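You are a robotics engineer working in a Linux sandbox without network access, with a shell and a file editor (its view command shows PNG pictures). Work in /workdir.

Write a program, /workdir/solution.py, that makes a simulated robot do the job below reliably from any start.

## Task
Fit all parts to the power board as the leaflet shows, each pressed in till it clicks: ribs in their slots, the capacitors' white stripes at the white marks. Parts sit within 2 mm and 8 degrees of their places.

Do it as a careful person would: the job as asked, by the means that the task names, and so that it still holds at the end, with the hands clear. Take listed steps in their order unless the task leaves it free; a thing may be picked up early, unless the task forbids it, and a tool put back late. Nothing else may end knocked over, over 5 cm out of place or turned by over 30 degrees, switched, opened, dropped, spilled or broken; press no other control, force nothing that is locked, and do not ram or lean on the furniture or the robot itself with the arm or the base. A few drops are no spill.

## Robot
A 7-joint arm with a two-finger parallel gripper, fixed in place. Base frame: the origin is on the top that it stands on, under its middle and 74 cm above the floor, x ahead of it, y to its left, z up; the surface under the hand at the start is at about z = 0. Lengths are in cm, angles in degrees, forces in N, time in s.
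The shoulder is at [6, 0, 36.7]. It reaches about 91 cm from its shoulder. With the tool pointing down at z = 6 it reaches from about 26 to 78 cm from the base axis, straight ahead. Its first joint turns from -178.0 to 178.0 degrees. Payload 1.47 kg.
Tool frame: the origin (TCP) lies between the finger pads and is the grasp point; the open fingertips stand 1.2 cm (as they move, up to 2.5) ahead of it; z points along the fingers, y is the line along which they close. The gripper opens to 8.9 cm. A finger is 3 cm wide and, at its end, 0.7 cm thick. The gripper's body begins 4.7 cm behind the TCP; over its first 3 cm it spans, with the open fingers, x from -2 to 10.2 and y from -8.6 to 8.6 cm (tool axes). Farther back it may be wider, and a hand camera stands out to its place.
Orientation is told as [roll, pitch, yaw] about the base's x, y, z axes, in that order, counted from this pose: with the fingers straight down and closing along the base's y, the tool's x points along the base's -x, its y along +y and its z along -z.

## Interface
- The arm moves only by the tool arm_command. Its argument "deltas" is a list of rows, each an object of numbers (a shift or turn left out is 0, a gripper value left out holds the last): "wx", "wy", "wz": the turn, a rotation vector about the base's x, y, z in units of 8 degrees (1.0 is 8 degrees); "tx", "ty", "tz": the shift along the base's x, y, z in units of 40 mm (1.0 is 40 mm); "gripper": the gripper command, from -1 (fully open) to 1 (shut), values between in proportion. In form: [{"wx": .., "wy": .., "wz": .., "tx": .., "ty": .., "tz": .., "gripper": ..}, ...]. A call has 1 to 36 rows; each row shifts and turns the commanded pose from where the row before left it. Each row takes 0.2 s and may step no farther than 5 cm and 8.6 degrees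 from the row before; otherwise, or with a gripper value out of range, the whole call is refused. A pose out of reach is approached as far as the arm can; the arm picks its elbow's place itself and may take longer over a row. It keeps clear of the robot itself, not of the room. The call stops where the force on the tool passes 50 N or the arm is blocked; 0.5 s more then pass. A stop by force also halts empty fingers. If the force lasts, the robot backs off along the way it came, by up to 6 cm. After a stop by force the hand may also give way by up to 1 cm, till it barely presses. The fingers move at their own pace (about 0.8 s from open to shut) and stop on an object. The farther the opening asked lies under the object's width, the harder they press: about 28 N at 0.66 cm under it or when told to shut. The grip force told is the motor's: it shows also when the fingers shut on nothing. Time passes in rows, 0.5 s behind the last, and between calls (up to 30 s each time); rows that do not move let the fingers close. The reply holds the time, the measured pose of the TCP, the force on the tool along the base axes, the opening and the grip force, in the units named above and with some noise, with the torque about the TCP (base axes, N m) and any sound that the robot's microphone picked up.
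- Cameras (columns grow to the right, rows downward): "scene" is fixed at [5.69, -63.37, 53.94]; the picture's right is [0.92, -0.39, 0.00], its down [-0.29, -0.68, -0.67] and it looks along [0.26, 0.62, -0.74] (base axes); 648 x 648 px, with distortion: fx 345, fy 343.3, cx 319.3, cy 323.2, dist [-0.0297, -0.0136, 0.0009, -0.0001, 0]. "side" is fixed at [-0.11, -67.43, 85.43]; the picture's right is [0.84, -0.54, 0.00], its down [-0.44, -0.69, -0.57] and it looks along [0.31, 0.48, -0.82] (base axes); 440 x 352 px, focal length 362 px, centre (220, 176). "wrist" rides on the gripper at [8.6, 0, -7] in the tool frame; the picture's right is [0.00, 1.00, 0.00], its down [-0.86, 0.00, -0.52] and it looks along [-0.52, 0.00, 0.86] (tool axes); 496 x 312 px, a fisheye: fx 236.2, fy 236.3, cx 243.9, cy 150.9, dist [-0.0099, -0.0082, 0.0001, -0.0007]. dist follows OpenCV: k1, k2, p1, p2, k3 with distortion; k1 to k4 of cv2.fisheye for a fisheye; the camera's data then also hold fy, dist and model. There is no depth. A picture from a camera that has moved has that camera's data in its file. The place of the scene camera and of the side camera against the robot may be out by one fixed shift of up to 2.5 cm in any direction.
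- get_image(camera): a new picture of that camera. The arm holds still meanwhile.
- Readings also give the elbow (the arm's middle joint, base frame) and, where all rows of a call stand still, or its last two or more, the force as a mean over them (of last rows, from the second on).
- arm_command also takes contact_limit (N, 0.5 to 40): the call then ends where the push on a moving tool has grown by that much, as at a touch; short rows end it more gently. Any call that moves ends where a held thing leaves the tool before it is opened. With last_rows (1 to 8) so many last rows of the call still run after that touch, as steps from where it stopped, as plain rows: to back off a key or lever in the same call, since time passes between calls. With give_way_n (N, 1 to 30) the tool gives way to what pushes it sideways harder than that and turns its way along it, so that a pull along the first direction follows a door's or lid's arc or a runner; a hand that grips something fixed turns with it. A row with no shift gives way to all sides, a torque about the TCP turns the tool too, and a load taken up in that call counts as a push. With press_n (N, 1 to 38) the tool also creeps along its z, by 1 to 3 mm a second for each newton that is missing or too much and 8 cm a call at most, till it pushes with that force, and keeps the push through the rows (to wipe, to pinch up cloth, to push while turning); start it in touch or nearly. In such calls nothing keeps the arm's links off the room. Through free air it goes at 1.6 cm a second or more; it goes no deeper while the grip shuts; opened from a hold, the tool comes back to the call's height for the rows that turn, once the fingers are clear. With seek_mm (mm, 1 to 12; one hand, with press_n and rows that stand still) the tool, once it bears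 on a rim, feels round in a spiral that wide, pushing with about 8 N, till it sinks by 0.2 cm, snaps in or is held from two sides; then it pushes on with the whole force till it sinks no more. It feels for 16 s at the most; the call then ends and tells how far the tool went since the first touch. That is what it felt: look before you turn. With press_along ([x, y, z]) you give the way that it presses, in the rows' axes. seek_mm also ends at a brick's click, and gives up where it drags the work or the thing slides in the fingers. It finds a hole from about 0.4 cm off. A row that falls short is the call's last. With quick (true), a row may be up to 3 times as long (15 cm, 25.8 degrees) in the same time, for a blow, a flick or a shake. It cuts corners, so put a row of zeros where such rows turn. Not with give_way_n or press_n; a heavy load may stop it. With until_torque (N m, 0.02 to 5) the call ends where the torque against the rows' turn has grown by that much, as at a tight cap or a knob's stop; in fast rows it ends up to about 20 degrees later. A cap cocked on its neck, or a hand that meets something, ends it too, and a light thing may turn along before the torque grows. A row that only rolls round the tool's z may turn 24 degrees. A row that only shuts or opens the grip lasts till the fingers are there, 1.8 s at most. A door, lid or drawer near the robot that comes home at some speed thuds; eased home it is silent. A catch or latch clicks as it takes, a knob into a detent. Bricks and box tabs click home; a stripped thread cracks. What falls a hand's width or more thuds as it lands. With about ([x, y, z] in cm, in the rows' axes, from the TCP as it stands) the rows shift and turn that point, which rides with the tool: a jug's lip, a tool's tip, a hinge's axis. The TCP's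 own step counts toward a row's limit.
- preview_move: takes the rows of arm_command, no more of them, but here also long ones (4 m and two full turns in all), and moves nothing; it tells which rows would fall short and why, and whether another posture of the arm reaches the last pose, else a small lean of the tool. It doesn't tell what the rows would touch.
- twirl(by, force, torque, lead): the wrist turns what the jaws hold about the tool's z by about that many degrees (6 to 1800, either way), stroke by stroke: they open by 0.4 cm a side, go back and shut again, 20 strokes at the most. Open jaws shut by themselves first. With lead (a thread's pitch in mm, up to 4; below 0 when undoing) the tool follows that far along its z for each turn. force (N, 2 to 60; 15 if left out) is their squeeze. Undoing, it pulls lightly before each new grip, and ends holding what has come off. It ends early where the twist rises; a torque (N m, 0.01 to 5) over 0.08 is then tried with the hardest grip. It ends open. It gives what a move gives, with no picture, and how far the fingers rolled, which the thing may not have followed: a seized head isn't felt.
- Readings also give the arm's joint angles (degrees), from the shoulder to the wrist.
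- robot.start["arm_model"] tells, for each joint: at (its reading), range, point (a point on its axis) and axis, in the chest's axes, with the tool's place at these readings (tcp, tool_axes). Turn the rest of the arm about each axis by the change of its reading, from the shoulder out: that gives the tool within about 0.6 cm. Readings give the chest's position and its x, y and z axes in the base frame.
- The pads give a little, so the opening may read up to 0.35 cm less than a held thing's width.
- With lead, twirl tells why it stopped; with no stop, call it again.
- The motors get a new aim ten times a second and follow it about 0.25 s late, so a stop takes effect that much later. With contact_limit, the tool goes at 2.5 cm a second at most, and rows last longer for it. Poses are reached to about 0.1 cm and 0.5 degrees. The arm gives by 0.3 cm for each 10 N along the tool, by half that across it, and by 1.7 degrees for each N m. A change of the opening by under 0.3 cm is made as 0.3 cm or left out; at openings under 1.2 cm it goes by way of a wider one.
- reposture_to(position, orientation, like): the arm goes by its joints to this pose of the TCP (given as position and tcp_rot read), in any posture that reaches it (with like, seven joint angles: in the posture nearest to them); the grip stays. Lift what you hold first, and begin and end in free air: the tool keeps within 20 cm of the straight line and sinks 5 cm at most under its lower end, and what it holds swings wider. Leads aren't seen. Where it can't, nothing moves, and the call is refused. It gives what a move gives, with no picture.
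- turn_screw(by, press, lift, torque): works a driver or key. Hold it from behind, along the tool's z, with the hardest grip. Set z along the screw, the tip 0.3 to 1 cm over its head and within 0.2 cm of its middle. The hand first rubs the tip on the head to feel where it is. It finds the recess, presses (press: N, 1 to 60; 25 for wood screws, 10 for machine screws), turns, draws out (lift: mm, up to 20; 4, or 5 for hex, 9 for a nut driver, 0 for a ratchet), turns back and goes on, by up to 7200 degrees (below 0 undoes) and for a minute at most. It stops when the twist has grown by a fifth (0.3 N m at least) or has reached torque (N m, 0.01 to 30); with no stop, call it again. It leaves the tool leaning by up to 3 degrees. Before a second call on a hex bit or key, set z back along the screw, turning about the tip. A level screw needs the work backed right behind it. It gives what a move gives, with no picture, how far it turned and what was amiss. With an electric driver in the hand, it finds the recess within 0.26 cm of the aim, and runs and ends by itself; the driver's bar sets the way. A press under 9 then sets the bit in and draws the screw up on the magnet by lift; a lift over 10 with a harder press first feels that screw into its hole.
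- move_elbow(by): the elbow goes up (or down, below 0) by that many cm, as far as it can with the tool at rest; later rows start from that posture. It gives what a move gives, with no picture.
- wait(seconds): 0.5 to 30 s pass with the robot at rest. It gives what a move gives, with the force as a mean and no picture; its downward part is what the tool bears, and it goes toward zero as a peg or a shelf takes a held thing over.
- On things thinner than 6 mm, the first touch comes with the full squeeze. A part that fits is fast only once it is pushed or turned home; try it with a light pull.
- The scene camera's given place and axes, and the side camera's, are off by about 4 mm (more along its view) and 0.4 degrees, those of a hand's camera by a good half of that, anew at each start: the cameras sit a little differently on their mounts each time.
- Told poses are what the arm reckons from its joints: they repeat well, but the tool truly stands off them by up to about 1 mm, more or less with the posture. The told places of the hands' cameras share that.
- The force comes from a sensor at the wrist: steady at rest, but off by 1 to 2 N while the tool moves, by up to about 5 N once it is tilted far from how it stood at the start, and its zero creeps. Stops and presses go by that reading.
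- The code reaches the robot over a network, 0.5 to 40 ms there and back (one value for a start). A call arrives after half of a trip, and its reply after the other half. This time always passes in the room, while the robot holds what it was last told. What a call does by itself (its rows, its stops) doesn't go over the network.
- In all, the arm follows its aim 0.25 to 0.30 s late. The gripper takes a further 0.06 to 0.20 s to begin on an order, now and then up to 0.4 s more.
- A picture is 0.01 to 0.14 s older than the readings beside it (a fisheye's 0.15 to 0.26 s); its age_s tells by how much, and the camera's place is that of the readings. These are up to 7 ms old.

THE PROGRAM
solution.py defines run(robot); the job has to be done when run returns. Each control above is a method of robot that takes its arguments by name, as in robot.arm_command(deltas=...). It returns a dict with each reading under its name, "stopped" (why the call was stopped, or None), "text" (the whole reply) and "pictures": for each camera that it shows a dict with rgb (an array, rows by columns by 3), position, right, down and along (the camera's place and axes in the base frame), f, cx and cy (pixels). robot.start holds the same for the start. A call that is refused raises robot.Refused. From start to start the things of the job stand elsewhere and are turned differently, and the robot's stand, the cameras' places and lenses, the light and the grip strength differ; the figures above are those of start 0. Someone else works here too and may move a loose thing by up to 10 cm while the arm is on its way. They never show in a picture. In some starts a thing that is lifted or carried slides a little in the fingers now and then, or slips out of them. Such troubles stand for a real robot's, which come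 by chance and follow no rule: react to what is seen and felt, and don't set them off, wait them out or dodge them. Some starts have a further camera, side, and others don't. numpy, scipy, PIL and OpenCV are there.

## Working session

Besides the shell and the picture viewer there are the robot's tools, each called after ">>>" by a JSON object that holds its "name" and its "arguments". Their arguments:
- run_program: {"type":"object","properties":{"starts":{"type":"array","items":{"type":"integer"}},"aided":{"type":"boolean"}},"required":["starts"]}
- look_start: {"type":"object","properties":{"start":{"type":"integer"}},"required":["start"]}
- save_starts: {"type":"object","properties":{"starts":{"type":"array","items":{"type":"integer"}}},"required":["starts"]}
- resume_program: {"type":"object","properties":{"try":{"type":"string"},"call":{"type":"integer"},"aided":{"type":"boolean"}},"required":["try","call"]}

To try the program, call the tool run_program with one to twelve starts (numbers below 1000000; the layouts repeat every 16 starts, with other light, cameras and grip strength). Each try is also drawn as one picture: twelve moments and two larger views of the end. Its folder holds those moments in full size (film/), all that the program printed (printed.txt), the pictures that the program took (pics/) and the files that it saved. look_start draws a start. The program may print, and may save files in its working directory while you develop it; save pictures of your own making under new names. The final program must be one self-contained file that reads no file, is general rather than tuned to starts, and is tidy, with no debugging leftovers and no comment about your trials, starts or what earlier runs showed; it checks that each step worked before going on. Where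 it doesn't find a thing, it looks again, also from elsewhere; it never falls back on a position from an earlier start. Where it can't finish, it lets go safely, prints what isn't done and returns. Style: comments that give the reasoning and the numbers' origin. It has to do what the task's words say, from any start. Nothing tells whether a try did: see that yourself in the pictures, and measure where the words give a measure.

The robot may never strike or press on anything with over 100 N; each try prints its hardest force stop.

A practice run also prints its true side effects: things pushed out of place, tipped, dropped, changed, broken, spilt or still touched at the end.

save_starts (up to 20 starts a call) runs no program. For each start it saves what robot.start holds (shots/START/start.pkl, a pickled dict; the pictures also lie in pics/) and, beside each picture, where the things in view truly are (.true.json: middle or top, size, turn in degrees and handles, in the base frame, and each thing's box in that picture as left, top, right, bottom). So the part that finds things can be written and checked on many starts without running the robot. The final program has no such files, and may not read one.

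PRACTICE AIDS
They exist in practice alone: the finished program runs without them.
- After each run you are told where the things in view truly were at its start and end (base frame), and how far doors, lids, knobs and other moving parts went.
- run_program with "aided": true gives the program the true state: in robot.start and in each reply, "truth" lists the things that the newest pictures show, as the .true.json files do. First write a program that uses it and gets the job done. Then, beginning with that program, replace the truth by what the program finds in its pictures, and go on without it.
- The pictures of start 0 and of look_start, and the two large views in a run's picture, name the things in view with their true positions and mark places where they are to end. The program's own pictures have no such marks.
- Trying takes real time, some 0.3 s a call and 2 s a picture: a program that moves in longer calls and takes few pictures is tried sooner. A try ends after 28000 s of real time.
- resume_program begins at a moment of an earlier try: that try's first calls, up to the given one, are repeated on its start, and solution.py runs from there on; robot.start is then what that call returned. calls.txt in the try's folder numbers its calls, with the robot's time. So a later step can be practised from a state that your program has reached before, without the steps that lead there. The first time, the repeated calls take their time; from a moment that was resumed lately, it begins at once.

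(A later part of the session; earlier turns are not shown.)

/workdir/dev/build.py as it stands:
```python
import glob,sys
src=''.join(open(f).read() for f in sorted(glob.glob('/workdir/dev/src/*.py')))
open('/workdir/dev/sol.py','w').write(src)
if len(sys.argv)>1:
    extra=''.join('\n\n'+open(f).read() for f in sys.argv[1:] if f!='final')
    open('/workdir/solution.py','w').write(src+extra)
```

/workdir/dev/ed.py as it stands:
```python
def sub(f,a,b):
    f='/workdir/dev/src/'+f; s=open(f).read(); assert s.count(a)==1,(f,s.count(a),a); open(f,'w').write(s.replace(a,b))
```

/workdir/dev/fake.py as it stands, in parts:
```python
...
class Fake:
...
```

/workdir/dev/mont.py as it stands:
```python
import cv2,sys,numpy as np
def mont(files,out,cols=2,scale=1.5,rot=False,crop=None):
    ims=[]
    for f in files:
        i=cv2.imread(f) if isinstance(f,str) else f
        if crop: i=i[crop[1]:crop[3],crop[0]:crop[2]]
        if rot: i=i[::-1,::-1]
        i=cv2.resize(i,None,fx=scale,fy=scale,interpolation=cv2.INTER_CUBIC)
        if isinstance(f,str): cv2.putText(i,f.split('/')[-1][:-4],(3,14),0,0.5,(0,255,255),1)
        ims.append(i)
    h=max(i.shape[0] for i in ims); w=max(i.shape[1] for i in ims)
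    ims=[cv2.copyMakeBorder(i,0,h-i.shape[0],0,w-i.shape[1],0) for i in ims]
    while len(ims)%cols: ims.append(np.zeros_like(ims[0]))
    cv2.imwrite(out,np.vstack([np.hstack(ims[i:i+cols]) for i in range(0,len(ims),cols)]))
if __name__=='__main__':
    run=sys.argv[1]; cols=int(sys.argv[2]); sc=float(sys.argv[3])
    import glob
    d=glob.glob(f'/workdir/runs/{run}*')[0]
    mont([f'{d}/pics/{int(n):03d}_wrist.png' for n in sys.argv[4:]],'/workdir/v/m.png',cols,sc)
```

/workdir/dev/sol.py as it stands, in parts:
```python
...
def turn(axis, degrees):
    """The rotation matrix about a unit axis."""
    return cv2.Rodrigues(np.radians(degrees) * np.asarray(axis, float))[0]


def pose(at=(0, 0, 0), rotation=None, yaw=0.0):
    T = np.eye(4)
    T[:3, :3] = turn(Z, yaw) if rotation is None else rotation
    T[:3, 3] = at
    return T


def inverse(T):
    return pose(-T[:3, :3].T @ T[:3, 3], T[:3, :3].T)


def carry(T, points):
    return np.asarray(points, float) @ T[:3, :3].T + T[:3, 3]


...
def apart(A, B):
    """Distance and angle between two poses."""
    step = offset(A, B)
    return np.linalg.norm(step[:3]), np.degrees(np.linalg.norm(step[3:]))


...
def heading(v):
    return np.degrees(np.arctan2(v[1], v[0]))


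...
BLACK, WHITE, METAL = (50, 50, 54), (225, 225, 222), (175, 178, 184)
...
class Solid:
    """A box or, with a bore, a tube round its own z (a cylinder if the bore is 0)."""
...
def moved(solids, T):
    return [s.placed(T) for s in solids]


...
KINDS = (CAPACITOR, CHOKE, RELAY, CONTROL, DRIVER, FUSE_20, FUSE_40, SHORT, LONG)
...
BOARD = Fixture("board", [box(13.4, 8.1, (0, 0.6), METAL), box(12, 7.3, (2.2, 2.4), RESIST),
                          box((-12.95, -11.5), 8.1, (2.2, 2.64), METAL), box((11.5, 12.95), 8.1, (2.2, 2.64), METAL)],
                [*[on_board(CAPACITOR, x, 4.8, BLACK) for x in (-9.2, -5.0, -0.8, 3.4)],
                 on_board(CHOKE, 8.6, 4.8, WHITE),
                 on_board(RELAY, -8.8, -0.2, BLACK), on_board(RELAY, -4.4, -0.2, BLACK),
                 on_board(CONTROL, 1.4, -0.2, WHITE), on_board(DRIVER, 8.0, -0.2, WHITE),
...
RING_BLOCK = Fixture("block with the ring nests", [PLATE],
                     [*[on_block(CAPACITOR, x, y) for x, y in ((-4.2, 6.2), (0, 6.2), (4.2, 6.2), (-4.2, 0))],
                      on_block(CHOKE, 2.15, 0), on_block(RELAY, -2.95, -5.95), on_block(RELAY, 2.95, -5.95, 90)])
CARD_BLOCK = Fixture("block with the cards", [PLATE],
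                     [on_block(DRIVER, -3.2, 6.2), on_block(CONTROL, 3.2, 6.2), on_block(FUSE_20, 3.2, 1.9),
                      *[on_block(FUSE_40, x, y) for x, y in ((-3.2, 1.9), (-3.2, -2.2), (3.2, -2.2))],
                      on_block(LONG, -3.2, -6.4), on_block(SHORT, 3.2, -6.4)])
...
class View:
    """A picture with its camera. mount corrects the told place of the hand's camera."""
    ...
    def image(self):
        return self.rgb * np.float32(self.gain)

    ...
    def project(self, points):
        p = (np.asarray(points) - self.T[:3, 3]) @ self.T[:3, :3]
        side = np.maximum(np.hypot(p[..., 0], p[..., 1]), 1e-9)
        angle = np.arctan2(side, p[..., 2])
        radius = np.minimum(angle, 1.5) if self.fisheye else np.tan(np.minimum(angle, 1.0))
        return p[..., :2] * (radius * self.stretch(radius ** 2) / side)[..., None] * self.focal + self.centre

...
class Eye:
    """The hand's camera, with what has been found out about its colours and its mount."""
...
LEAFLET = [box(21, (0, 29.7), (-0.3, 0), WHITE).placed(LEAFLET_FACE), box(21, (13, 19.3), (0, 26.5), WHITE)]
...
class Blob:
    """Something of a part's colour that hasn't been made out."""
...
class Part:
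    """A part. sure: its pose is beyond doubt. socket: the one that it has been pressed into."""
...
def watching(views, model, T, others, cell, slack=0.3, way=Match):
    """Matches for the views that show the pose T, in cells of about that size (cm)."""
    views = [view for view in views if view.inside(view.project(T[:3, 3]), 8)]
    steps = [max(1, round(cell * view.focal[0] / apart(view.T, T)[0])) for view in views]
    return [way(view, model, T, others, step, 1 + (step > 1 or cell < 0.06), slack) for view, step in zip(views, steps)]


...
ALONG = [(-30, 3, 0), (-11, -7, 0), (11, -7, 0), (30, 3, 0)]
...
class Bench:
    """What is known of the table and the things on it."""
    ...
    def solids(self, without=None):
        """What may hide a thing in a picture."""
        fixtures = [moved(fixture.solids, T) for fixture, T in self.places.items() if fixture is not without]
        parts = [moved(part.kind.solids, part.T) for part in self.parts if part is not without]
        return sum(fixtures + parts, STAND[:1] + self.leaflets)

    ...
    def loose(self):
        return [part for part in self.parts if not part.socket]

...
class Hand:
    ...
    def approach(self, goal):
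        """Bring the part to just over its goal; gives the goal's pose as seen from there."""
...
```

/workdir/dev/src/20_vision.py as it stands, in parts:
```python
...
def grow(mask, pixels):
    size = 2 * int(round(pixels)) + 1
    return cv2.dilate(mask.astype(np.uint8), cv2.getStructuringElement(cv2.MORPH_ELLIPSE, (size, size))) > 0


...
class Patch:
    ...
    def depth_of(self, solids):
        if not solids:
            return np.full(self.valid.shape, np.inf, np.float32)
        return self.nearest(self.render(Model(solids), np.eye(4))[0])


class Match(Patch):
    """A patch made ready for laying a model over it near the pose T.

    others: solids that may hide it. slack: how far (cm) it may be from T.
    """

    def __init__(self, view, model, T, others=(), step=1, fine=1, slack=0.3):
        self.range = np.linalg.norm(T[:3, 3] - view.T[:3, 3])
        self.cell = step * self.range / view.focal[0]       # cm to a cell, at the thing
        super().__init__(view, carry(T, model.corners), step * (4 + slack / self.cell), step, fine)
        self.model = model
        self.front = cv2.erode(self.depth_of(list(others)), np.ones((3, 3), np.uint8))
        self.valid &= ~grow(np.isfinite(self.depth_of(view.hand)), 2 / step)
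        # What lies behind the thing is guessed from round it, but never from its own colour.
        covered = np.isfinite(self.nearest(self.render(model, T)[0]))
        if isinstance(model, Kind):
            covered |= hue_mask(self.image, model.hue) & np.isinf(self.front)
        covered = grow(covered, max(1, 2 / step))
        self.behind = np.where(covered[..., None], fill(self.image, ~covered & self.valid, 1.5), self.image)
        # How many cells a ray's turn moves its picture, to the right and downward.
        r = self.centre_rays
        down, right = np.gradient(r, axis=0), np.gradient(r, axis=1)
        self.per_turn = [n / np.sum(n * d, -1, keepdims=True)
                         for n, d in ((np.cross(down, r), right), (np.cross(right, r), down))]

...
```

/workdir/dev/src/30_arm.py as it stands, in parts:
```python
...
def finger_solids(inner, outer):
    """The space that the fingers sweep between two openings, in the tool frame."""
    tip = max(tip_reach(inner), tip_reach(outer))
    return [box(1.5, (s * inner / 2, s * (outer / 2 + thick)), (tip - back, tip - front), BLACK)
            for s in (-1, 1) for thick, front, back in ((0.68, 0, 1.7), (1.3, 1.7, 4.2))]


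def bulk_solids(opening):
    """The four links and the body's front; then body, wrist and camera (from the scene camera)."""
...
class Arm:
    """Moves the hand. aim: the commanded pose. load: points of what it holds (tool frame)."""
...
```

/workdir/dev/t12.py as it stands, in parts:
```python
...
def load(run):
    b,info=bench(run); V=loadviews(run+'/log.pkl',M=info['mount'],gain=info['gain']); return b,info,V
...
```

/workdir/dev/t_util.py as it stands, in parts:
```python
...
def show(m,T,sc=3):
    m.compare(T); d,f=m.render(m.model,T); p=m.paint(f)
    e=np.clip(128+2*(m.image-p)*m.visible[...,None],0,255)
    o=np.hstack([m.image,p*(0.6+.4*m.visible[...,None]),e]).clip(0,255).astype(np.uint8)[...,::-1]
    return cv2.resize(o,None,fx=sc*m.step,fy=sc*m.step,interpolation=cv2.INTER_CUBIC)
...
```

```bash
cd /workdir/dev; cat t_util.py; cat fake.py; cat t25.py; python3 -c "
import pickle
L=pickle.load(open('../runs/013_start6/log.pkl','rb'))
print(len(L)); e=L[49]; print(e[0]); print({k:v for k,v in e[1].items() if k!='rgb'}); print(e[2]); print(e[3][:3]); print(e[4].keys())
"
```

```text
import sys; sys.path.insert(0,'/workdir/dev')
from sol import *
import sol, pickle, time
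from mont import mont
np.set_printoptions(suppress=True,precision=3,linewidth=200)
def he(x): return pose(x[:3],Rotation.from_rotvec(np.array(x[3:6])*.01).as_matrix())
def show(m,T,sc=3):
    m.compare(T); d,f=m.render(m.model,T); p=m.paint(f)
    e=np.clip(128+2*(m.image-p)*m.visible[...,None],0,255)
    o=np.hstack([m.image,p*(0.6+.4*m.visible[...,None]),e]).clip(0,255).astype(np.uint8)[...,::-1]
    return cv2.resize(o,None,fx=sc*m.step,fy=sc*m.step,interpolation=cv2.INTER_CUBIC)
def desc(T): return '%s rot %s'%(np.round(T[:3,3],2),np.round(Rotation.from_matrix(T[:3,:3]).as_euler('xyz',degrees=True),1))
def resid(m,model,T):
    m.model=model
    d,f=m.render(model,T); p=m.paint(f)
    return ((m.image-p)*m.visible[...,None])
def fitp(make,p,ms,Ts,its=5,h=.04,verbose=True,hp=False):
    """make(**p)->Model ; ms matches ; Ts pose per match (fixed)"""
    keys=list(p); p=dict(p)
    for it in range(its):
        mod=make(**p)
        for m,T in zip(ms,Ts): m.model=mod; m.compare(T)
        def R(q):
            mod=make(**q); r=[resid(m,mod,T) for m,T in zip(ms,Ts)]
            if hp: r=[e-blur(e,3) for e in r]
            return np.concatenate([e.reshape(-1,3) for e in r])
        r=R(p); w=np.repeat(1/(1+np.sum(r**2,1)/(3*30.**2)),3); cost=np.mean(np.log1p(np.sum(r**2,1)/(3*30.**2)))
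        J=np.stack([(R({**p,k:p[k]+h})-R({**p,k:p[k]-h})).ravel()/(2*h) for k in keys],1)
        H=(J.T*w)@J; s=-np.linalg.solve(H+np.eye(len(keys))*1e5,(J.T*w)@r.ravel())*1.5
        s=s.clip(-.15,.15)
        for k,v in zip(keys,s): p[k]+=v
    if verbose: print('%.4f'%cost,{k:round(float(v),3) for k,v in p.items()},'last step %.3f'%np.abs(s).max())
    return p
CAMT=pose((8.6,0,-7),np.array([[0,1,0],[-.8568,0,-.5156],[-.5156,0,.8568]]).T)
def openfingers(v):
    return moved([box(1.6,(s*4.3,s*5.9),(-3,1.4),BLACK) for s in(-1,1)],v.told@inverse(CAMT))
def views15(tag):
    L=pickle.load(open('/workdir/runs/003_start15/log.pkl','rb')); M=he(np.load('/workdir/dev/he15.npy'))
    V=[View(l[1],M,.85) for l in L if l[0] in tag]
    for v in V: v.hand=openfingers(v)
    return V
def loadviews(path,tags=None,M=np.eye(4),gain=1.):
    out=[]
    for l in pickle.load(open('/workdir/runs/'+path,'rb')):
        if tags is None or l[0] in tags:
            v=View(l[1],M,gain); w=l[2]['gripper_width']; tool=v.told@inverse(CAMERA)
            v.hand=moved(finger_solids(w,w)+bulk_solids(w)[:5],tool); v.truth=l[3] if len(l)>3 else []; v.tag=l[0]; out.append(v)
    return out
from t_util import *
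class Fake:
    class Refused(Exception): pass
    def __init__(s,n=0,q=None):
        s.start=pickle.load(open('/workdir/shots/%d/start.pkl'%n,'rb')); s.c=Chain(s.start); s.q=np.array(s.start['joint angles'] if q is None else q,float)
        s.T=s.c.forward(s.q[None])[0][0]; s.w=8.88; s.t=0; s.start={**s.start,**s.reply()}; s.calls=[]
    def reply(s):
        return {'position':s.T[:3,3].tolist(),'tcp_rot':Rotation.from_matrix(s.T[:3,:3]@DOWN).as_euler('xyz',degrees=True).tolist(),'joint angles':s.q.tolist(),'gripper_width':s.w,'grip_force':0,'contact_force':[0,0,0],'text':'','stopped':None,'time_s':s.t}
    def arm_command(s,deltas,**k):
        for r in deltas:
            st=np.array([r.get(x,0) for x in('tx','ty','tz','wx','wy','wz')])*np.repeat([4,np.radians(8)],3)
            s.T=nudged(s.T,st); s.w=8.88*(1-r['gripper'])/2; s.t+=.2
            if st.any():
                q=s.c.postures(s.T,1.)
                if len(q): s.q=q[np.sum((q-s.q)**2,1).argmin()]
                else: print('fake: unreachable row')
        s.t+=.5; s.calls.append('rows%d'%len(deltas)); return s.reply()
    def reposture_to(s,position,orientation,like):
        s.t+=.75+np.abs(s.q-like).max()/50; s.q=np.array(like); s.T=s.c.forward(s.q[None])[0][0]; s.calls.append('swing'); return s.reply()
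def bench(run,q=None):
    info=pickle.load(open('/workdir/runs/%s/info.pkl'%run,'rb')); r=Fake(0,q); a=Arm(r); e=Eye(a); b=Bench(a,e)
    e.gain,e.mount=info['gain'],info['mount']
    b.places={f:info['places'][f.name] for f in(BOARD,RING_BLOCK,CARD_BLOCK) if f.name in info['places']}
    b.leaflets=[Solid(T,s.half,s.colour) for T,s in zip(info['leaflets'],LEAFLET*2)]; b.wall=[Solid(info['wall'],(110,4,45),WHITE)]
    return b,info
from t24 import *
def restore(run):
    b,info,V=load(run); P,Bl,b.bare,b.table=pickle.load(open('st_%s.pkl'%run,'rb'))
    b.parts=[Part([k for k in KINDS if k.name==n][0],T,s) for n,T,s in P]; b.blobs=[Blob(*x) for x in Bl if abs(carry(inverse(b.places[BOARD]),x[1])[0])>35]; b.parts=[p for p in b.parts if min(np.linalg.norm(p.T[:3,3]-t['centre']) for t in info['truth'])<.6]; return b,info,V
if __name__=='__main__':
  for run in RUNS[:4]:
    b,info,V=restore(run); fix=Room([s for f,T in b.places.items() for s in moved(f.solids,T)]); o=[]
    for p in b.parts:
        tag=min({v.tag for v in V if v.tag!='survey'},key=lambda t:across(t,p.T[:3,3])); vs=[v for v in V if v.tag==tag]
        ms=watching(vs,p.kind,p.T,b.solids(without=p),.07); S=np.zeros(3); f=align(ms,p.T,(0,))
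        for m in ms:
            m.compare(p.T); d,fa=m.render(p.kind,p.T); pa=m.paint(fa); own=m.visible&grow(np.isfinite(m.nearest(d)),2)
            g=lambda im:np.stack([cv2.Sobel(im,-1,*o,ksize=3) for o in((1,0),(0,1))],-1)[own].ravel()
            a,c=g(pa),g(m.image); S+=[a@c,a@a,c@c]
        pts=carry(p.T,skin(p.kind.solids,.5)); gap=pts[:,2]-fix.height(pts)
        tr=min(np.linalg.norm(p.T[:3,3]-t['centre']) for t in info['truth'])
        o.append('%s%s sh%.2f e%.2f c%.2f z%.1f in%.2f'%('' if tr<.5 else 'FALSE ',p.kind.name[:3],f.share,S[0]/S[1],S[0]/np.sqrt(S[1]*S[2]),pts[:,2].min(),np.mean(gap<-.3)))
    print(run,' | '.join(o))
464
run/run/fill/g/take
{'position': array([ 66.86, -43.31,  14.48]), 'right': array([-5.122e-01, -8.589e-01, -2.000e-04]), 'down': array([-0.7367,  0.4392,  0.5141]), 'along': array([-0.4414,  0.2635, -0.8578]), 'f': 236.2, 'cx': 243.9, 'cy': 150.9, 'fy': 236.3, 'dist': array([-0.0099, -0.0082,  0.0001, -0.0007]), 'model': 'fisheye', 'age_s': 0.16}
{'stopped': None, 'text': "time_s: 347.1\nposition: [59.6, -38.94, 7.51]\ntcp_rot: [0.0, 0.2, 149.2]\ncontact_force: [0.1, 0.3, -0.6]\nft_torque: [-0.05, 0.02, -0.01]\ngripper_width: 2.97\ngrip_force: 27.9\njoint angles: [-29.2, 57.3, -9.9, 73.3, 10.9, 50.1, -10.9]\nelbow: [29.51, -14.2, 48.2]\njoints allow a turn about the tool's z of: [200.0, -190.0]\nchest position: [0.0, -0.0, 36.69]\nchest axes: [[1.0, 0.0, 0.0], [0.0, 1.0, 0.0], [0.0, 0.0, 1.0]]", 'time_s': 347.1, 'position': [59.6, -38.94, 7.51], 'tcp_rot': [0.0, 0.2, 149.2], 'contact_force': [0.1, 0.3, -0.6], 'ft_torque': [-0.05, 0.02, -0.01], 'gripper_width': 2.97, 'grip_force': 27.9, 'joint angles': [-29.2, 57.3, -9.9, 73.3, 10.9, 50.1, -10.9], 'elbow': [29.51, -14.2, 48.2], "joints allow a turn about the tool's z of": [200.0, -190.0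], 'chest position': [0.0, -0.0, 36.69], 'chest axes': [[1.0, 0.0, 0.0], [0.0, 1.0, 0.0], [0.0, 0.0, 1.0]]}
[{'name': 'capacitor', 'centre': [71.7, -44.4, 1.5], 'size': [3.0, 3.0, 5.0], 'yaw': 17.0, 'tilt': 90, 'foot_top_z': [0.0, 3.0]}, {'name': 'capacitor', 'centre': [66.1, -50.9, 1.5], 'size': [3.0, 3.0, 5.0], 'yaw': -19.0, 'tilt': 90, 'foot_top_z': [0.0, 3.0]}, {'name': 'capacitor', 'centre': [59.6, -39.1, 5.8], 'size': [3.0, 3.0, 5.0], 'yaw': -134.0, 'tilt': 0, 'foot_top_z': [3.3, 8.3]}]
dict_keys(['places', 'parts', 'blobs', 'held', 'hold', 'mount', 'gain', 'leaflets', 'wall', 'tool', 'joints'])
```

View /workdir/runs/013_start6/film.png

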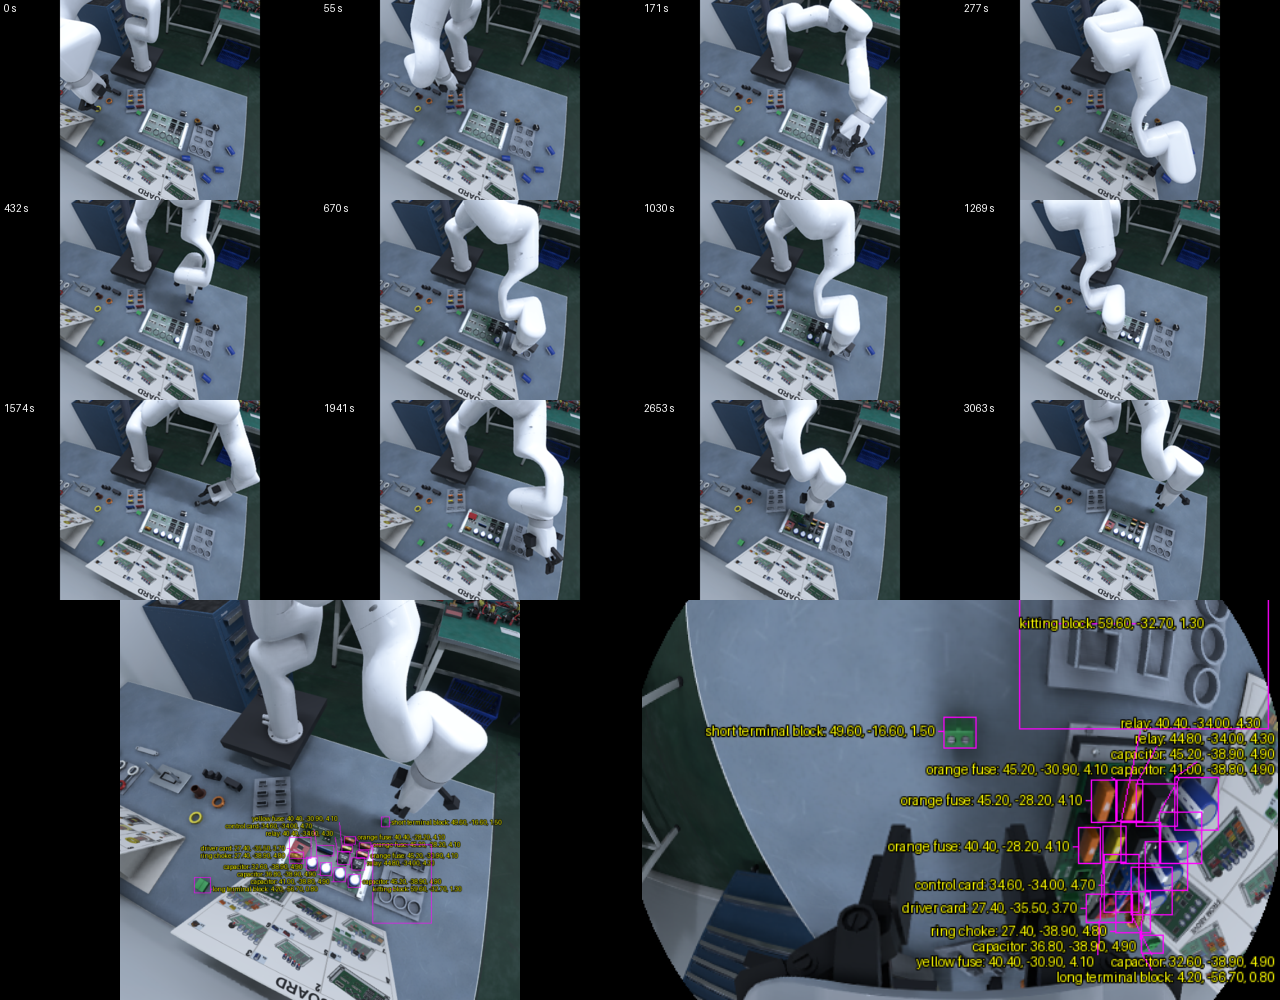

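```bash
cd /workdir/dev; cp -r src src_bak5; python3 build.py >/dev/null; cat > lg.py <<'EOF'
from t_util import *
from fake import Fake
KN={k.name:k for k in KINDS}
_c={}
def L(run):
    if run not in _c: _c[run]=pickle.load(open('/workdir/runs/%s/log.pkl'%run,'rb'))
    return _c[run]
def view(run,n,mount=None):
    tag,p,reply,truth,st=L(run)[n]; p=dict(p); p['rgb']=cv2.imdecode(p['rgb'],1)
    v=View(p,st['mount'] if mount is None else mount,st['gain']); w=reply['gripper_width']
    v.hand=moved(finger_solids(w,w)+bulk_solids(w)[:5],st['tool']); v.tag,v.truth,v.st,v.reply,v.n=tag,truth,st,reply,n
    return v
_r=None
def bench(run,n):
    st=L(run)[n][4]; r=Fake(0,st['joints']); a=Arm(r); e=Eye(a); b=Bench(a,e); e.gain,e.mount=st['gain'],st['mount']
    a.tool=a.aim=st['tool']; a.width=L(run)[n][2]['gripper_width']
    b.places={f:st['places'][f.name] for f in(BOARD,RING_BLOCK,CARD_BLOCK) if f.name in st['places']}
    b.leaflets=[Solid(T,s.half,s.colour) for T,s in zip(st['leaflets'],LEAFLET*2)]; b.wall=[Solid(st['wall'],(110,4,45),WHITE)] if len(st['wall']) else []
    for name,T,sure,so in st['parts']:
        p=Part(KN[name],T,sure); p.socket=None if so is None else BOARD.sockets[so]; b.parts.append(p)
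    for h,pl,s,real in st['blobs']:
        x=Blob(h,pl,s); x.real=real; b.blobs.append(x)
    try: b.bare,b.table=pickle.load(open('/workdir/runs/%s/table.pkl'%run,'rb'))
    except Exception: pass
    return b
def near(v,kind,T):
    c=[t for t in v.truth if t['name']==kind.name]
    return min(c,key=lambda t:np.linalg.norm(T[:3,3]-t['centre'])) if c else None
def mid(kind,T): return carry(T,(0,.1*(kind.rib is not None),0))
def trueT(v,kind,T):
    "T with the true centre (and true yaw if upright)"
    t=near(v,kind,T); R=T[:3,:3]
    if t['tilt']<=1:
        y=t['yaw']
        if kind.twofold and abs((heading(T[:3,0])-y+180)%360-180)>90: y+=180
        R=turn(Z,y)
    return pose(np.array(t['centre'])-R@(0,.1*(kind.rib is not None),0),R)
def crop(v,c,r=60,sc=3):
    u,w=v.project(c).astype(int); im=cv2.copyMakeBorder(v.image.clip(0,255).astype(np.uint8),r,r,r,r,0)[max(w,0):max(w,0)+2*r,max(u,0):max(u,0)+2*r,::-1]
    return cv2.resize(im,None,fx=sc,fy=sc,interpolation=cv2.INTER_CUBIC)
EOF
cat mont.py; cat > t30.py <<'EOF'
from lg import *
ims=[]
for run,n in [('013_start12',35),('013_start6',49),('013_start6',22),('013_start6',30),('013_start6',456),('013_start6',251)]:
    v=view(run,n); b=bench(run,n)
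    if v.st['held']: k=KN[v.st['held']]; T=v.st['tool']@v.st['hold']; oth=b.solids()
    else: p=min(b.loose(),key=lambda p:apart(p.T,v.st['tool'])[0]); k,T=p.kind,p.T; oth=b.solids(without=p)
    T=trueT(v,k,T); m=watching([v],k,T,oth,.05,.6)[0]; ims.append(show(m,T,2))
mont(ims,2)
EOF
python3 t30.py
```

```text
import cv2,sys,numpy as np
def mont(files,out,cols=2,scale=1.5,rot=False,crop=None):
    ims=[]
    for f in files:
        i=cv2.imread(f) if isinstance(f,str) else f
        if crop: i=i[crop[1]:crop[3],crop[0]:crop[2]]
        if rot: i=i[::-1,::-1]
        i=cv2.resize(i,None,fx=scale,fy=scale,interpolation=cv2.INTER_CUBIC)
        if isinstance(f,str): cv2.putText(i,f.split('/')[-1][:-4],(3,14),0,0.5,(0,255,255),1)
        ims.append(i)
    h=max(i.shape[0] for i in ims); w=max(i.shape[1] for i in ims)
    ims=[cv2.copyMakeBorder(i,0,h-i.shape[0],0,w-i.shape[1],0) for i in ims]
    while len(ims)%cols: ims.append(np.zeros_like(ims[0]))
    cv2.imwrite(out,np.vstack([np.hstack(ims[i:i+cols]) for i in range(0,len(ims),cols)]))
if __name__=='__main__':
    run=sys.argv[1]; cols=int(sys.argv[2]); sc=float(sys.argv[3])
    import glob
    d=glob.glob(f'/workdir/runs/{run}*')[0]
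    mont([f'{d}/pics/{int(n):03d}_wrist.png' for n in sys.argv[4:]],'/workdir/v/m.png',cols,sc)Traceback (most recent call last):
  File "/workdir/dev/t30.py", line 8, in <module>
    mont(ims,2)
    ~~~~^^^^^^^
  File "/workdir/dev/mont.py", line 14, in mont
    cv2.imwrite(out,np.vstack([np.hstack(ims[i:i+cols]) for i in range(0,len(ims),cols)]))
    ~~~~~~~~~~~^^^^^^^^^^^^^^^^^^^^^^^^^^^^^^^^^^^^^^^^^^^^^^^^^^^^^^^^^^^^^^^^^^^^^^^^^^^
cv2.error: OpenCV(4.12.0) :-1: error: (-5:Bad argument) in function 'imwrite'
> Overload resolution failed:
>  - Expected 'filename' to be a str or path-like object
>  - Expected 'filename' to be a str or path-like object
```

```bash
cd /workdir/dev; cat >> lg.py <<'EOF'
def M(ims,cols=2,sc=1): mont(ims,'/workdir/v/m.png',cols,sc)
EOF
sed -i 's/^mont(ims,2)/M(ims,2)/' t30.py; python3 t30.py; python3 -c "
import cv2; print(cv2.imread('/workdir/v/m.png').shape)"
```

```text
(858, 1392, 3)
```

View /workdir/v/m.png

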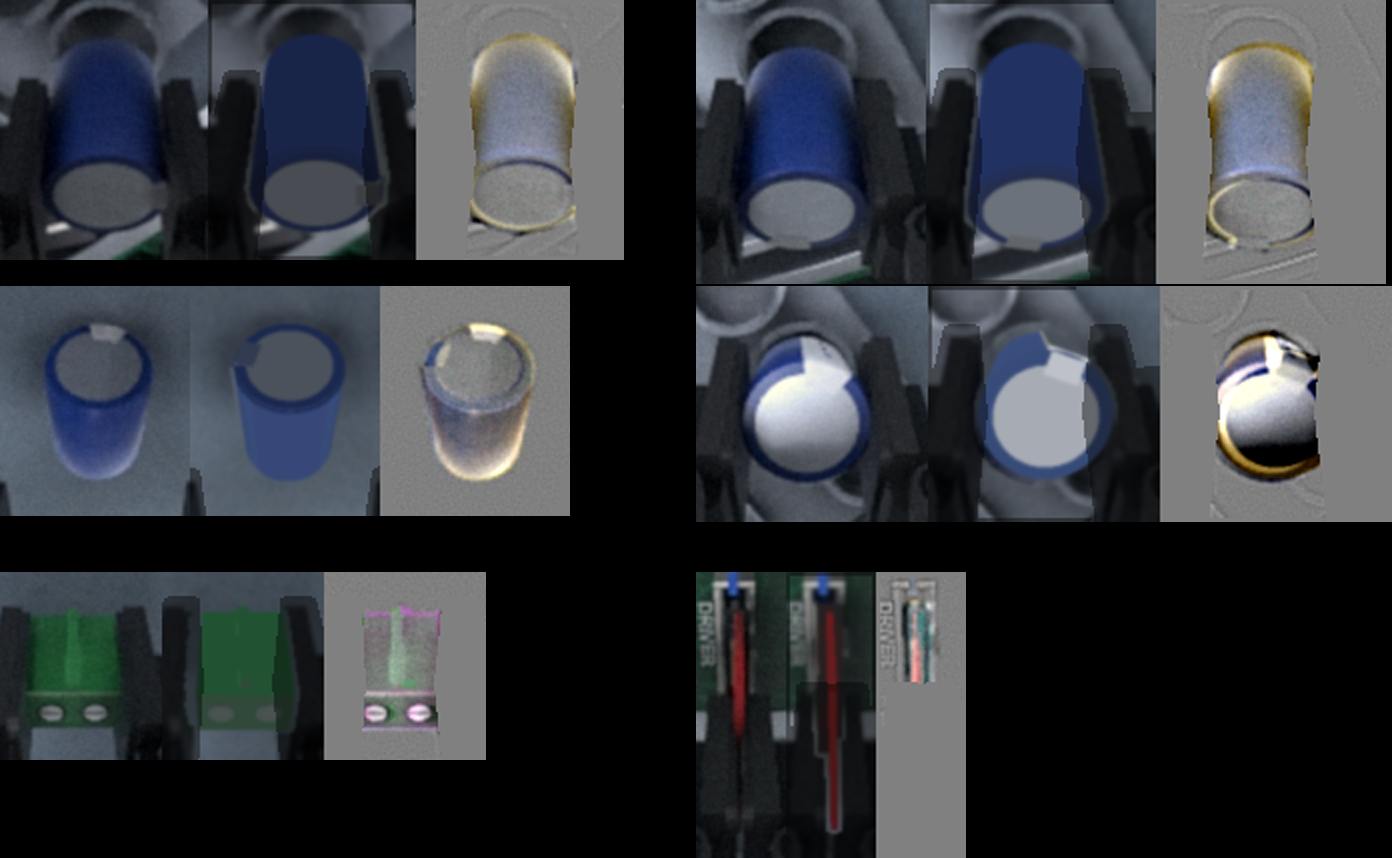

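```bash
cd /workdir/dev; grep -n -A14 "^1640 TAKE" ../runs/013_start1/printed.txt | cut -c1-150; cat > t31.py <<'EOF'
from lg import *
run='013_start1'
last=None
for n in range(234,262):
    e=L(run)[n]; r=[(t['centre'],t['yaw'],t['tilt'],t['foot_top_z']) for t in e[3] if t['name']=='relay']
    if r!=last: print(n,e[2]['time_s'],r)
    last=r
print(open('../runs/013_start1/calls.txt').read().splitlines()[5][:200])
EOF
python3 t31.py; awk '$0 ~ /16[67][0-9]\.|168[0-5]\./' ../runs/013_start1/calls.txt | cut -c1-160 | head -30
```

```text
246:1640 TAKE relay at [52.  4.  2.] cost 3.7 w 2.8 mg 0.60 lean 0->0 board FINAL
247-1646   hover #238 sh 0.29 e 0.50 moved [-0.07 -0.36 -0.  ] ERR[-0.07 -0.16 -0.  ] tilt 0/0 yaw 0
248-1653   hold #239 sh 0.18 e 0.63 d [-0.18  0.15 -2.98  0.43] ERR[ 0.04 -0.31 -0.16] tilt 3/1 yaw -0
249-1653   took w 2.81 grip 28
250-1662   hold #240 sh 0.21 e 0.68 d [-0.01  0.04  1.12 -0.03] ERR[ 0.21 -0.16 -0.22] tilt 1/3 yaw -0
251-1662   socket d [0.14 0.06] e 0.66
252-1665   press 9 f [ 1. -0.  1.] off [-0.01 -0.01  0.57]   
253-1667   press 20 f [ 0.  1. 18.] off [ 0.02 -0.05  0.53]   
254-1668   hold #241 sh 0.45 e 0.49 d [0.04 0.03 0.16 0.3 ] ERR[ 0.14 -0.22 -0.27] tilt 1/2 yaw -1
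255-1668   let go at [ 27.77 -20.14   4.83] f [ 1. -0.  3.]
256-1676   press 12 f [-0.  1.  8.] off [ 27.66 -20.29   9.1 ]   
257-1677   press 24 f [-1.  2. 23.] off [ 27.65 -20.28   9.09]   
258-1679   press 32 f [-1.  1. 32.] off [ 27.65 -20.28   9.09]   
259-1681   press 38 f [-0.  0. 37.] off [ 27.64 -20.27   9.08]   
260-relay: it didn't click
234 1618.6 [([31.0, -17.1, 4.3], -134.0, 0, [2.4, 6.2]), ([56.5, -6.0, 1.3], 100.0, 90, [0.0, 2.6])]
235 1624.7 [([31.0, -17.1, 4.3], -134.0, 0, [2.4, 6.2]), ([56.5, -6.2, 3.7], 99.0, 90, [2.4, 5.0])]
236 1632.0 [([31.0, -17.1, 4.3], -134.0, 0, [2.4, 6.2]), ([51.9, 4.5, 3.2], 179.0, 3, [1.2, 5.2])]
237 1633.0 [([31.0, -17.1, 4.3], -134.0, 0, [2.4, 6.2]), ([52.0, 4.3, 3.9], 180.0, 5, [1.9, 5.9])]
238 1646.1 [([31.0, -17.1, 4.3], -134.0, 0, [2.4, 6.2]), ([52.0, 4.2, 1.9], -180.0, 0, [0.0, 3.8])]
239 1652.8 [([31.0, -17.1, 4.3], -134.0, 0, [2.4, 6.2]), ([51.9, 4.1, 4.3], -180.0, 1, [2.4, 6.2])]
240 1661.6 [([31.0, -17.1, 4.3], -134.0, 0, [2.4, 6.2]), ([27.5, -20.2, 7.4], -135.0, 3, [5.4, 9.4])]
241 1668.3 [([31.0, -17.1, 4.3], -134.0, 0, [2.4, 6.2]), ([27.7, -20.0, 5.1], -135.0, 2, [3.1, 7.0])]
242 1693.8 [([31.0, -17.1, 4.3], -134.0, 0, [2.4, 6.2]), ([28.0, -20.3, 4.4], -135.0, 25, [2.1, 6.7])]
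6 12.1 s arm_command
1018 1660.0 s reposture_to
1019 1661.6 s arm_command
1020 1661.6 s get_image
1021 1663.1 s arm_command
1022 1664.8 s arm_command
1023 1666.6 s arm_command
1024 1668.3 s arm_command
1025 1668.4 s get_image
1026 1669.5 s arm_command
1027 1671.2 s arm_command
1028 1672.5 s arm_command
1029 1673.8 s arm_command
1030 1675.5 s arm_command
1031 1677.3 s arm_command
1032 1679.0 s arm_command
1033 1680.8 s arm_command
1034 1682.6 s arm_command
1035 1684.1 s arm_command
1036 1685.4 s arm_command
```

```bash
cd /workdir; ls runs; for d in runs/005* runs/006* runs/007*; do echo $d; wc -l $d/printed.txt; done; sed -n 1,200p runs/005*/printed.txt | cut -c1-130 | awk 'NR>8 && NR<48'
```

```text
002_start0
003_start15
004_start11
004_start15
005_start15
006_start15
007_start15
008_start15
009_start1
009_start12
009_start14
009_start2
009_start6
009_start9
010_start12
011_start1
011_start3
011_start6
011_start9
012_start1
012_start3
012_start6
012_start9
013_start1
013_start12
013_start6
runs/005_start15
58 runs/005_start15/printed.txt
runs/006_start15
37 runs/006_start15/printed.txt
runs/007_start15
23 runs/007_start15/printed.txt
  push [-0.03 -0.08  0.72] [-3.6  2.   9.4] 3.0  
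  push [-0.03 -0.05  0.5 ] [-3.   1.2  6.8] 3.0  
  push [-0.02 -0.07  0.48] [-3.9  3.1  9.4] 3.0  
  push [ 0.02 -0.08  0.43] [-4.4  3.1 12.1] 3.0  
  push [ 0.05 -0.08  0.4 ] [-4.1  3.6 13.9] 3.0  
  push [ 0.14 -0.08  0.36] [-4.   4.4 15.8] 3.0  
  push [ 0.17 -0.08  0.34] [-4.2  5.  17.6] 3.0  
  push [ 0.19 -0.08  0.31] [-4.5  5.9 19.7] 3.0  
  push [ 0.24 -0.08  0.27] [-4.8  7.  22.7] 3.0  
 TRUE [ 41.01 -38.83   5.04] [([41.2, -38.9, 5.3], -180.0, 5)]
TROUBLE no free way
relay L arrive [ 0.02  0.04 -0.03  0.28  0.11  0.2 ] [-0.    0.03 -0.02 -0.26  0.1  -0.27] 80.7
 width 2.79 28.3 81.9
TROUBLE no free way
card arrive [0.03 0.04 0.   0.   0.   0.  ] [-0.06 -0.07  0.01  0.    0.    0.  ] 92.2
 width 0.21 23.3 93.4
 off [-0.15  0.    0.  ] stop [-0.17  0.04  0.76 -0.4  -0.1  -0.2 ] [ 0.4 -0.4  0.3] True False
 off [-0.   -0.25  0.  ] stop [-0.09 -0.14  0.56  0.    0.3  -0.2 ] [-1.8  1.8 -0.6] True False
 off [0. 0. 0.] stop [ 0.05  0.06  0.71 -0.3   0.   -0.1 ] [-0.   0.   0.2] True False
  push [0.02 0.   0.65] [-1.   0.3  2.3] 0.21  
  push [ 0.01 -0.01  0.65] [-1.7  1.4  5.6] 0.21  
  push [ 0.01 -0.02  0.65] [-2.4  2.4  8.2] 0.21  
  push [ 0.02 -0.06  0.63] [-3.6  3.9 13.1] 0.21  
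  push [ 0.01 -0.05  0.63] [-4.   3.8 15. ] 0.21  
  push [ 0.   -0.07  0.62] [-5.2  5.2 19.9] 0.21  
  push [ 0.   -0.1   0.62] [-5.8  6.  22.5] 0.21  
  push [-0.03 -0.15  0.62] [-7.2  7.4 27.4] 0.23  
  push [-0.04 -0.15  0.6 ] [-9.2  7.7 30.1] 0.23  
  push [-0.05 -0.18  0.55] [-10.2   8.5  33.8] 0.23  
  push [-0.05 -0.21  0.53] [-10.6   8.8  36.8] 0.27  
  push [-0.05 -0.22  0.46] [-10.7   9.2  38.2] 0.27  
 TRUE [ 28.01 -33.83   4.84] [([28.0, -34.0, 5.4], -180.0, 1)]
fuse arrive [ 0.03 -0.03 -0.03 -0.1   0.02  0.  ] [ 0.03 -0.02 -0.02  0.41  0.04 -0.  ] 138.5
 width 0.8 27.7 139.8
 off [-0.15  0.    0.  ] stop [-0.09 -0.04  1.19 -0.4  -0.2  -0.3 ] [ 2.5 -0.5 -0.3] True False
 off [-0.   -0.25  0.  ] stop [-0.08 -0.15  0.47 -0.   -0.3  -0.2 ] [-0.8  1.5  1.1] True False
 off [0. 0. 0.] stop [-0.07 -0.05  1.23  0.    0.1   0.  ] [-0.3 -1.7  0.2] True False
  push [-0.07 -0.05  1.17] [-0.9 -2.3  3. ] 0.8  
  push [-0.06 -0.05  1.16] [-1.4 -2.   4.3] 0.8  
```

```bash
cd /workdir; cut -c1-150 runs/006*/printed.txt | head -37; cut -c1-150 runs/007*/printed.txt
```

```text
 (0, 0, 0) {} [ 0.   -0.01  0.02  0.   -0.   -0.1 ] [-0.  -0.2 -0.3] 1.2s 
 (0, 0, 0) {} [ 0.   -0.01  0.01  0.   -0.   -0.1 ] [-0.  -0.2 -0.3] 1.2s 
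 (0, 0, 1) {} [-0.02  0.03  0.98  0.   -0.   -0.1 ] [-0.  -0.1 -0.3] 1.2s 
 (0, 0, -1) {} [-0.01 -0.04  0.06  0.   -0.   -0.1 ] [-0.1 -0.1 -0.6] 1.2s 
 (0, 0, 1) {} [ 0.   -0.01  1.06  0.   -0.   -0.1 ] [-0.2 -0.2 -0.4] 2.0s 
 (0, 0, -1) {} [ 0.   -0.02  0.03  0.   -0.   -0.1 ] [ 0.   0.1 -0.4] 2.0s 
 (0.03, 0, 0) {} [ 0.   -0.02  0.03  0.   -0.   -0.1 ] [ 0.   0.1 -0.5] 1.0s 
 (0.03, 0, 0) {} [0.1  0.   0.04 0.   0.   0.  ] [ 0.2 -0.1 -0.2] 1.0s 
 (0.03, 0, 0) {} [ 0.09  0.01  0.04  0.   -0.   -0.1 ] [ 0.1 -0.1 -0.3] 1.0s 
 (0.03, 0, 0) {} [ 0.09  0.01  0.04  0.   -0.   -0.1 ] [ 0.2  0.1 -0.3] 1.0s 
 (-0.03, 0, 0) {} [ 0.09  0.01  0.04  0.   -0.   -0.1 ] [ 0.1  0.  -0.4] 1.0s 
 (-0.03, 0, 0) {} [ 0.09  0.01  0.04  0.   -0.   -0.1 ] [ 0.2  0.  -0.3] 1.0s 
 (-0.03, 0, 0) {} [-0.02 -0.01  0.02  0.   -0.   -0.1 ] [ 0.2 -0.1 -0.1] 1.0s 
 (-0.03, 0, 0) {} [-0.01 -0.01  0.02  0.   -0.   -0.1 ] [ 0.1 -0.1 -0.2] 1.0s 
 (-0.03, 0, 0) {} [-0.01 -0.01  0.02  0.   -0.   -0.1 ] [ 0.3 -0.1 -0.2] 1.0s 
 (-0.03, 0, 0) {} [-0.01 -0.01  0.02  0.   -0.   -0.1 ] [ 0.2 -0.2 -0.3] 1.0s 
 (0.1, 0, 0) {} [-0.01 -0.01  0.02  0.   -0.   -0.1 ] [ 0.2 -0.1 -0.1] 0.9s 
 (-0.1, 0, 0) {} [-0.01 -0.01  0.02  0.   -0.   -0.1 ] [ 0.2 -0.1 -0.1] 1.0s 
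 (0.2, 0, 0) {} [ 0.1   0.02  0.    0.   -0.   -0.1 ] [ 0.2 -0.4 -0.2] 1.0s 
 (-0.2, 0, 0) {} [-0.04  0.02 -0.01  0.   -0.   -0.1 ] [ 0.1 -0.1 -0.2] 1.0s 
 (0.06, 0, 0) {} [-0.03  0.02  0.    0.   -0.   -0.1 ] [ 0.  -0.1 -0.3] 1.0s 
 (0, 0.05, 0) {} [-0.03  0.02  0.    0.   -0.   -0.1 ] [ 0.  -0.1 -0.2] 1.0s 
 (0, 0.05, 0) {} [-0.04  0.14  0.07  0.    0.    0.  ] [ 0.1 -0.2 -0.3] 1.0s 
 (0, 0.05, 0) {} [-0.05  0.13  0.07  0.   -0.   -0.1 ] [ 0.  -0.1 -0.4] 1.0s 
 (0, -0.05, 0) {} [-0.04  0.13  0.07  0.   -0.   -0.1 ] [ 0.  -0.1 -0.4] 1.0s 
 (0, -0.05, 0) {} [-0.03  0.03  0.05  0.   -0.   -0.1 ] [-0.1 -0.2 -0.3] 1.0s 
 (0, -0.05, 0) {} [-0.03  0.04  0.05  0.   -0.   -0.1 ] [ 0.  -0.2 -0.3] 1.0s 
 (0, -0.05, 0) {} [-0.03 -0.09  0.02  0.   -0.   -0.1 ] [ 0.1 -0.1 -0.3] 1.0s 
 (0, -0.05, 0) {} [-0.03 -0.08  0.03  0.   -0.   -0.1 ] [ 0.2 -0.2 -0.4] 1.0s 
 (0, 0.1, 0) {} [-0.02  0.04  0.01  0.    0.    0.  ] [ 0.  -0.2 -0.5] 1.0s 
 (0, 0, -1) {'contact_limit': 3} [ 0.04 -0.05 -0.68  0.   -0.   -0.1 ] [ 0.1 -0.4  0. ] 2.2s ["stopped in row 8: the force on the tool changed by as m
 (0, 0, 0) {'press_n': 10} [-0.03 -0.08 -1.11 -0.    0.3  -0.1 ] [-2.8  1.4  6.6] 1.6s 
 (0, 0, 0) {'press_n': 20} [ 0.21 -0.12 -1.28  0.1   0.    0.  ] [-4.4  4.8 17. ] 1.6s 
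 (0, 0, 0) {'press_n': 30} [ 0.36 -0.1  -1.84  0.   -0.3   0.1 ] [-5.   7.7 24.9] 1.6s 
 (0, 0, 0) {'press_n': 38} [ 0.53 -0.08 -3.08  0.   -0.4   0.1 ] [-3.5  8.2 27.3] 1.6s 
['stopped', 'text', 'time_s', 'position', 'tcp_rot', 'contact_force', 'mean force', 'ft_torque', 'gripper_width', 'grip_force', 'joint angles', 'elbow
[([65.8, -52.0, 1.5], 67.0, 90), ([41.2, -38.9, 5.3], 180.0, 6), ([51.2, -38.6, 1.5], 0.0, 90), ([70.5, -28.7, 1.5], 169.0, 90)]
(0, 0, -1) {'contact_limit': 3} [ 0.06 -0.03 -0.66  0.   -0.   -0.1 ] [ 0.1 -0.4  0.4] 3.0 2.3s ["stopped in row 8: the force on the tool changed by a
(0, 0, 0) {'press_n': 8, 'give_way_n': 1} [-0.1  -0.1  -0.91  0.1   0.   -0.1 ] [-1.3  0.4  5.6] 3.0 2.0s 
   TRUE [([41.0, -38.9, 5.7], -180.0, 1)]
(0, 0, 0) {'press_n': 14, 'give_way_n': 1} [-0.07 -0.12 -1.17  0.2   0.2  -0.1 ] [-1.3  0.6 10.9] 3.0 2.0s 
   TRUE [([41.0, -38.9, 5.4], -180.0, 0)]
(0, 0, 0) {'press_n': 20, 'give_way_n': 1} [-0.06 -0.11 -1.27  0.3   0.2  -0.1 ] [-1.   0.6 17.4] 3.0 2.1s 
   TRUE [([41.0, -38.9, 5.3], -180.0, 1)]
(0, 0, 0) {} [-0.06 -0.1  -1.27  0.3   0.1  -0.1 ] [-0.1 -0.  -0. ] 3.97 1.6s 
   TRUE [([41.0, -38.9, 5.3], -180.0, 1)]
(0, 0, 3) {} [-0.54  0.41  0.41  1.19  0.7  -0.1 ] [ 0.  -0.1  0. ] 3.97 1.0s 
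(0, 0, 0) {} [-0.54  0.41  0.45  1.19  0.7  -0.1 ] [-0.1 -0.3  0.4] 1.07 1.4s 
(0, 0, -2.5) {'contact_limit': 3} [-0.53  0.4   0.44  1.19  0.7  -0.1 ] [0.1 0.1 0.6] 1.05 1.2s ["stopped in row 3: the force on the tool changed by a
   TRUE [([41.0, -38.9, 5.4], -180.0, 0)]
(0, 0, 0) {'press_n': 15, 'give_way_n': 1} [-0.44  0.27  0.4   0.9   0.7  -0.2 ] [-1.5  1.3 13.1] 1.05 2.0s 
(0, 0, 0) {'press_n': 25, 'give_way_n': 1} [-0.54  0.35 -0.03  0.9   0.4  -0.2 ] [-2.1  1.8 21.2] 1.11 2.0s ['heard: snap']
(0, 0, 0) {'press_n': 32, 'give_way_n': 1} [-0.58  0.39 -0.04  0.3  -0.1  -0.1 ] [-1.6  1.3 30.6] 1.07 2.0s 
(0, 0, 0) {'press_n': 38, 'give_way_n': 1} [-0.59  0.38 -0.05  0.5  -0.5  -0.2 ] [-0.6  0.4 36.8] 1.15 2.0s 
   TRUE [([41.0, -38.9, 4.9], -180.0, 1)]
(0, 0, -0.12) {} [-0.59  0.39 -0.05  0.5  -0.5  -0.2 ] [-0.1  0.  39.7] 1.15 1.0s 
(0, 0, -0.12) {} [-0.59  0.37 -0.05  0.6  -0.4  -0.19] [-1.1  2.  42.5] 1.2 1.0s 
(0, 0, -0.12) {} [-0.59  0.38 -0.05  0.5  -0.5  -0.2 ] [-1.6  1.7 44.1] 1.2 1.0s 
(0, 0, 3) {} [-1.65  1.45  0.04  2.09  0.79 -0.31] [ 0.2 -0.2  0. ] 1.07 0.8s 
   TRUE [([40.9, -38.8, 4.9], -180.0, 4)]
```

```bash
cd /workdir/dev
python3 - <<'EOF'
from ed import sub
sub('src/20_vision.py','''        self.front = cv2.erode(self.depth_of(list(others)), np.ones((3, 3), np.uint8))
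        self.valid &= ~grow(np.isfinite(self.depth_of(view.hand)), 2 / step)
''','''        hand = self.depth_of(view.hand)
        self.front = cv2.erode(np.minimum(self.depth_of(list(others)), hand), np.ones((3, 3), np.uint8))
        if self.range > HELD_WITHIN:
            self.valid &= ~grow(np.isfinite(hand), 2 / step)
''')
sub('src/20_vision.py','''class Match(Patch):''','''HELD_WITHIN = 15.5      # of the camera: there the fingers may be behind a thing as well as before it


class Match(Patch):''')
EOF
python3 build.py >/dev/null; cat > t32.py <<'EOF'
from lg import *
RUNS=['013_start1','013_start6','013_start12']
def takes(run):
    "lists of snap numbers: hover, lifted, approach..."
    out=[];cur=None
    for n,e in enumerate(L(run)):
        if e[0].endswith('take') and not e[4]['held']: cur=[n]; out.append(cur)
        elif e[4]['held'] and cur is not None: cur.append(n)
    return [c for c in out if len(c)>1]
if __name__=='__main__':
  for run in RUNS:
    o=[]
    for c in takes(run):
        k=KN[L(run)[c[1]][4]['held']]; P=[]
        for n in c[1:]:
            e=L(run)[n]; T=e[4]['tool']@e[4]['hold']; ts=[t for t in e[3] if t['name']==k.name]
            if not ts: continue
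            t=min(ts,key=lambda t:np.linalg.norm(T[:3,3]-t['centre'])); P.append(carry(inverse(e[4]['tool']),t['centre']))
        if len(P)>1: o.append(P[1]-P[0])
    o=np.array(o); print(run,len(o),'rms',np.sqrt((o**2).mean(0)),'max',np.abs(o).max(0))
EOF
python3 t32.py
```

```text
013_start1 23 rms [0.043 0.045 0.053] max [0.081 0.101 0.102]
013_start6 45 rms [0.107 0.118 0.059] max [0.31  0.254 0.159]
013_start12 16 rms [0.056 0.046 0.054] max [0.104 0.081 0.121]Traceback (most recent call last):
  File "<stdin>", line 2, in <module>
  File "/workdir/dev/ed.py", line 2, in sub
    f='/workdir/dev/src/'+f; s=open(f).read(); assert s.count(a)==1,(f,s.count(a),a); open(f,'w').write(s.replace(a,b))
                               ~~~~^^^
FileNotFoundError: [Errno 2] No such file or directory: '/workdir/dev/src/src/20_vision.py'
```

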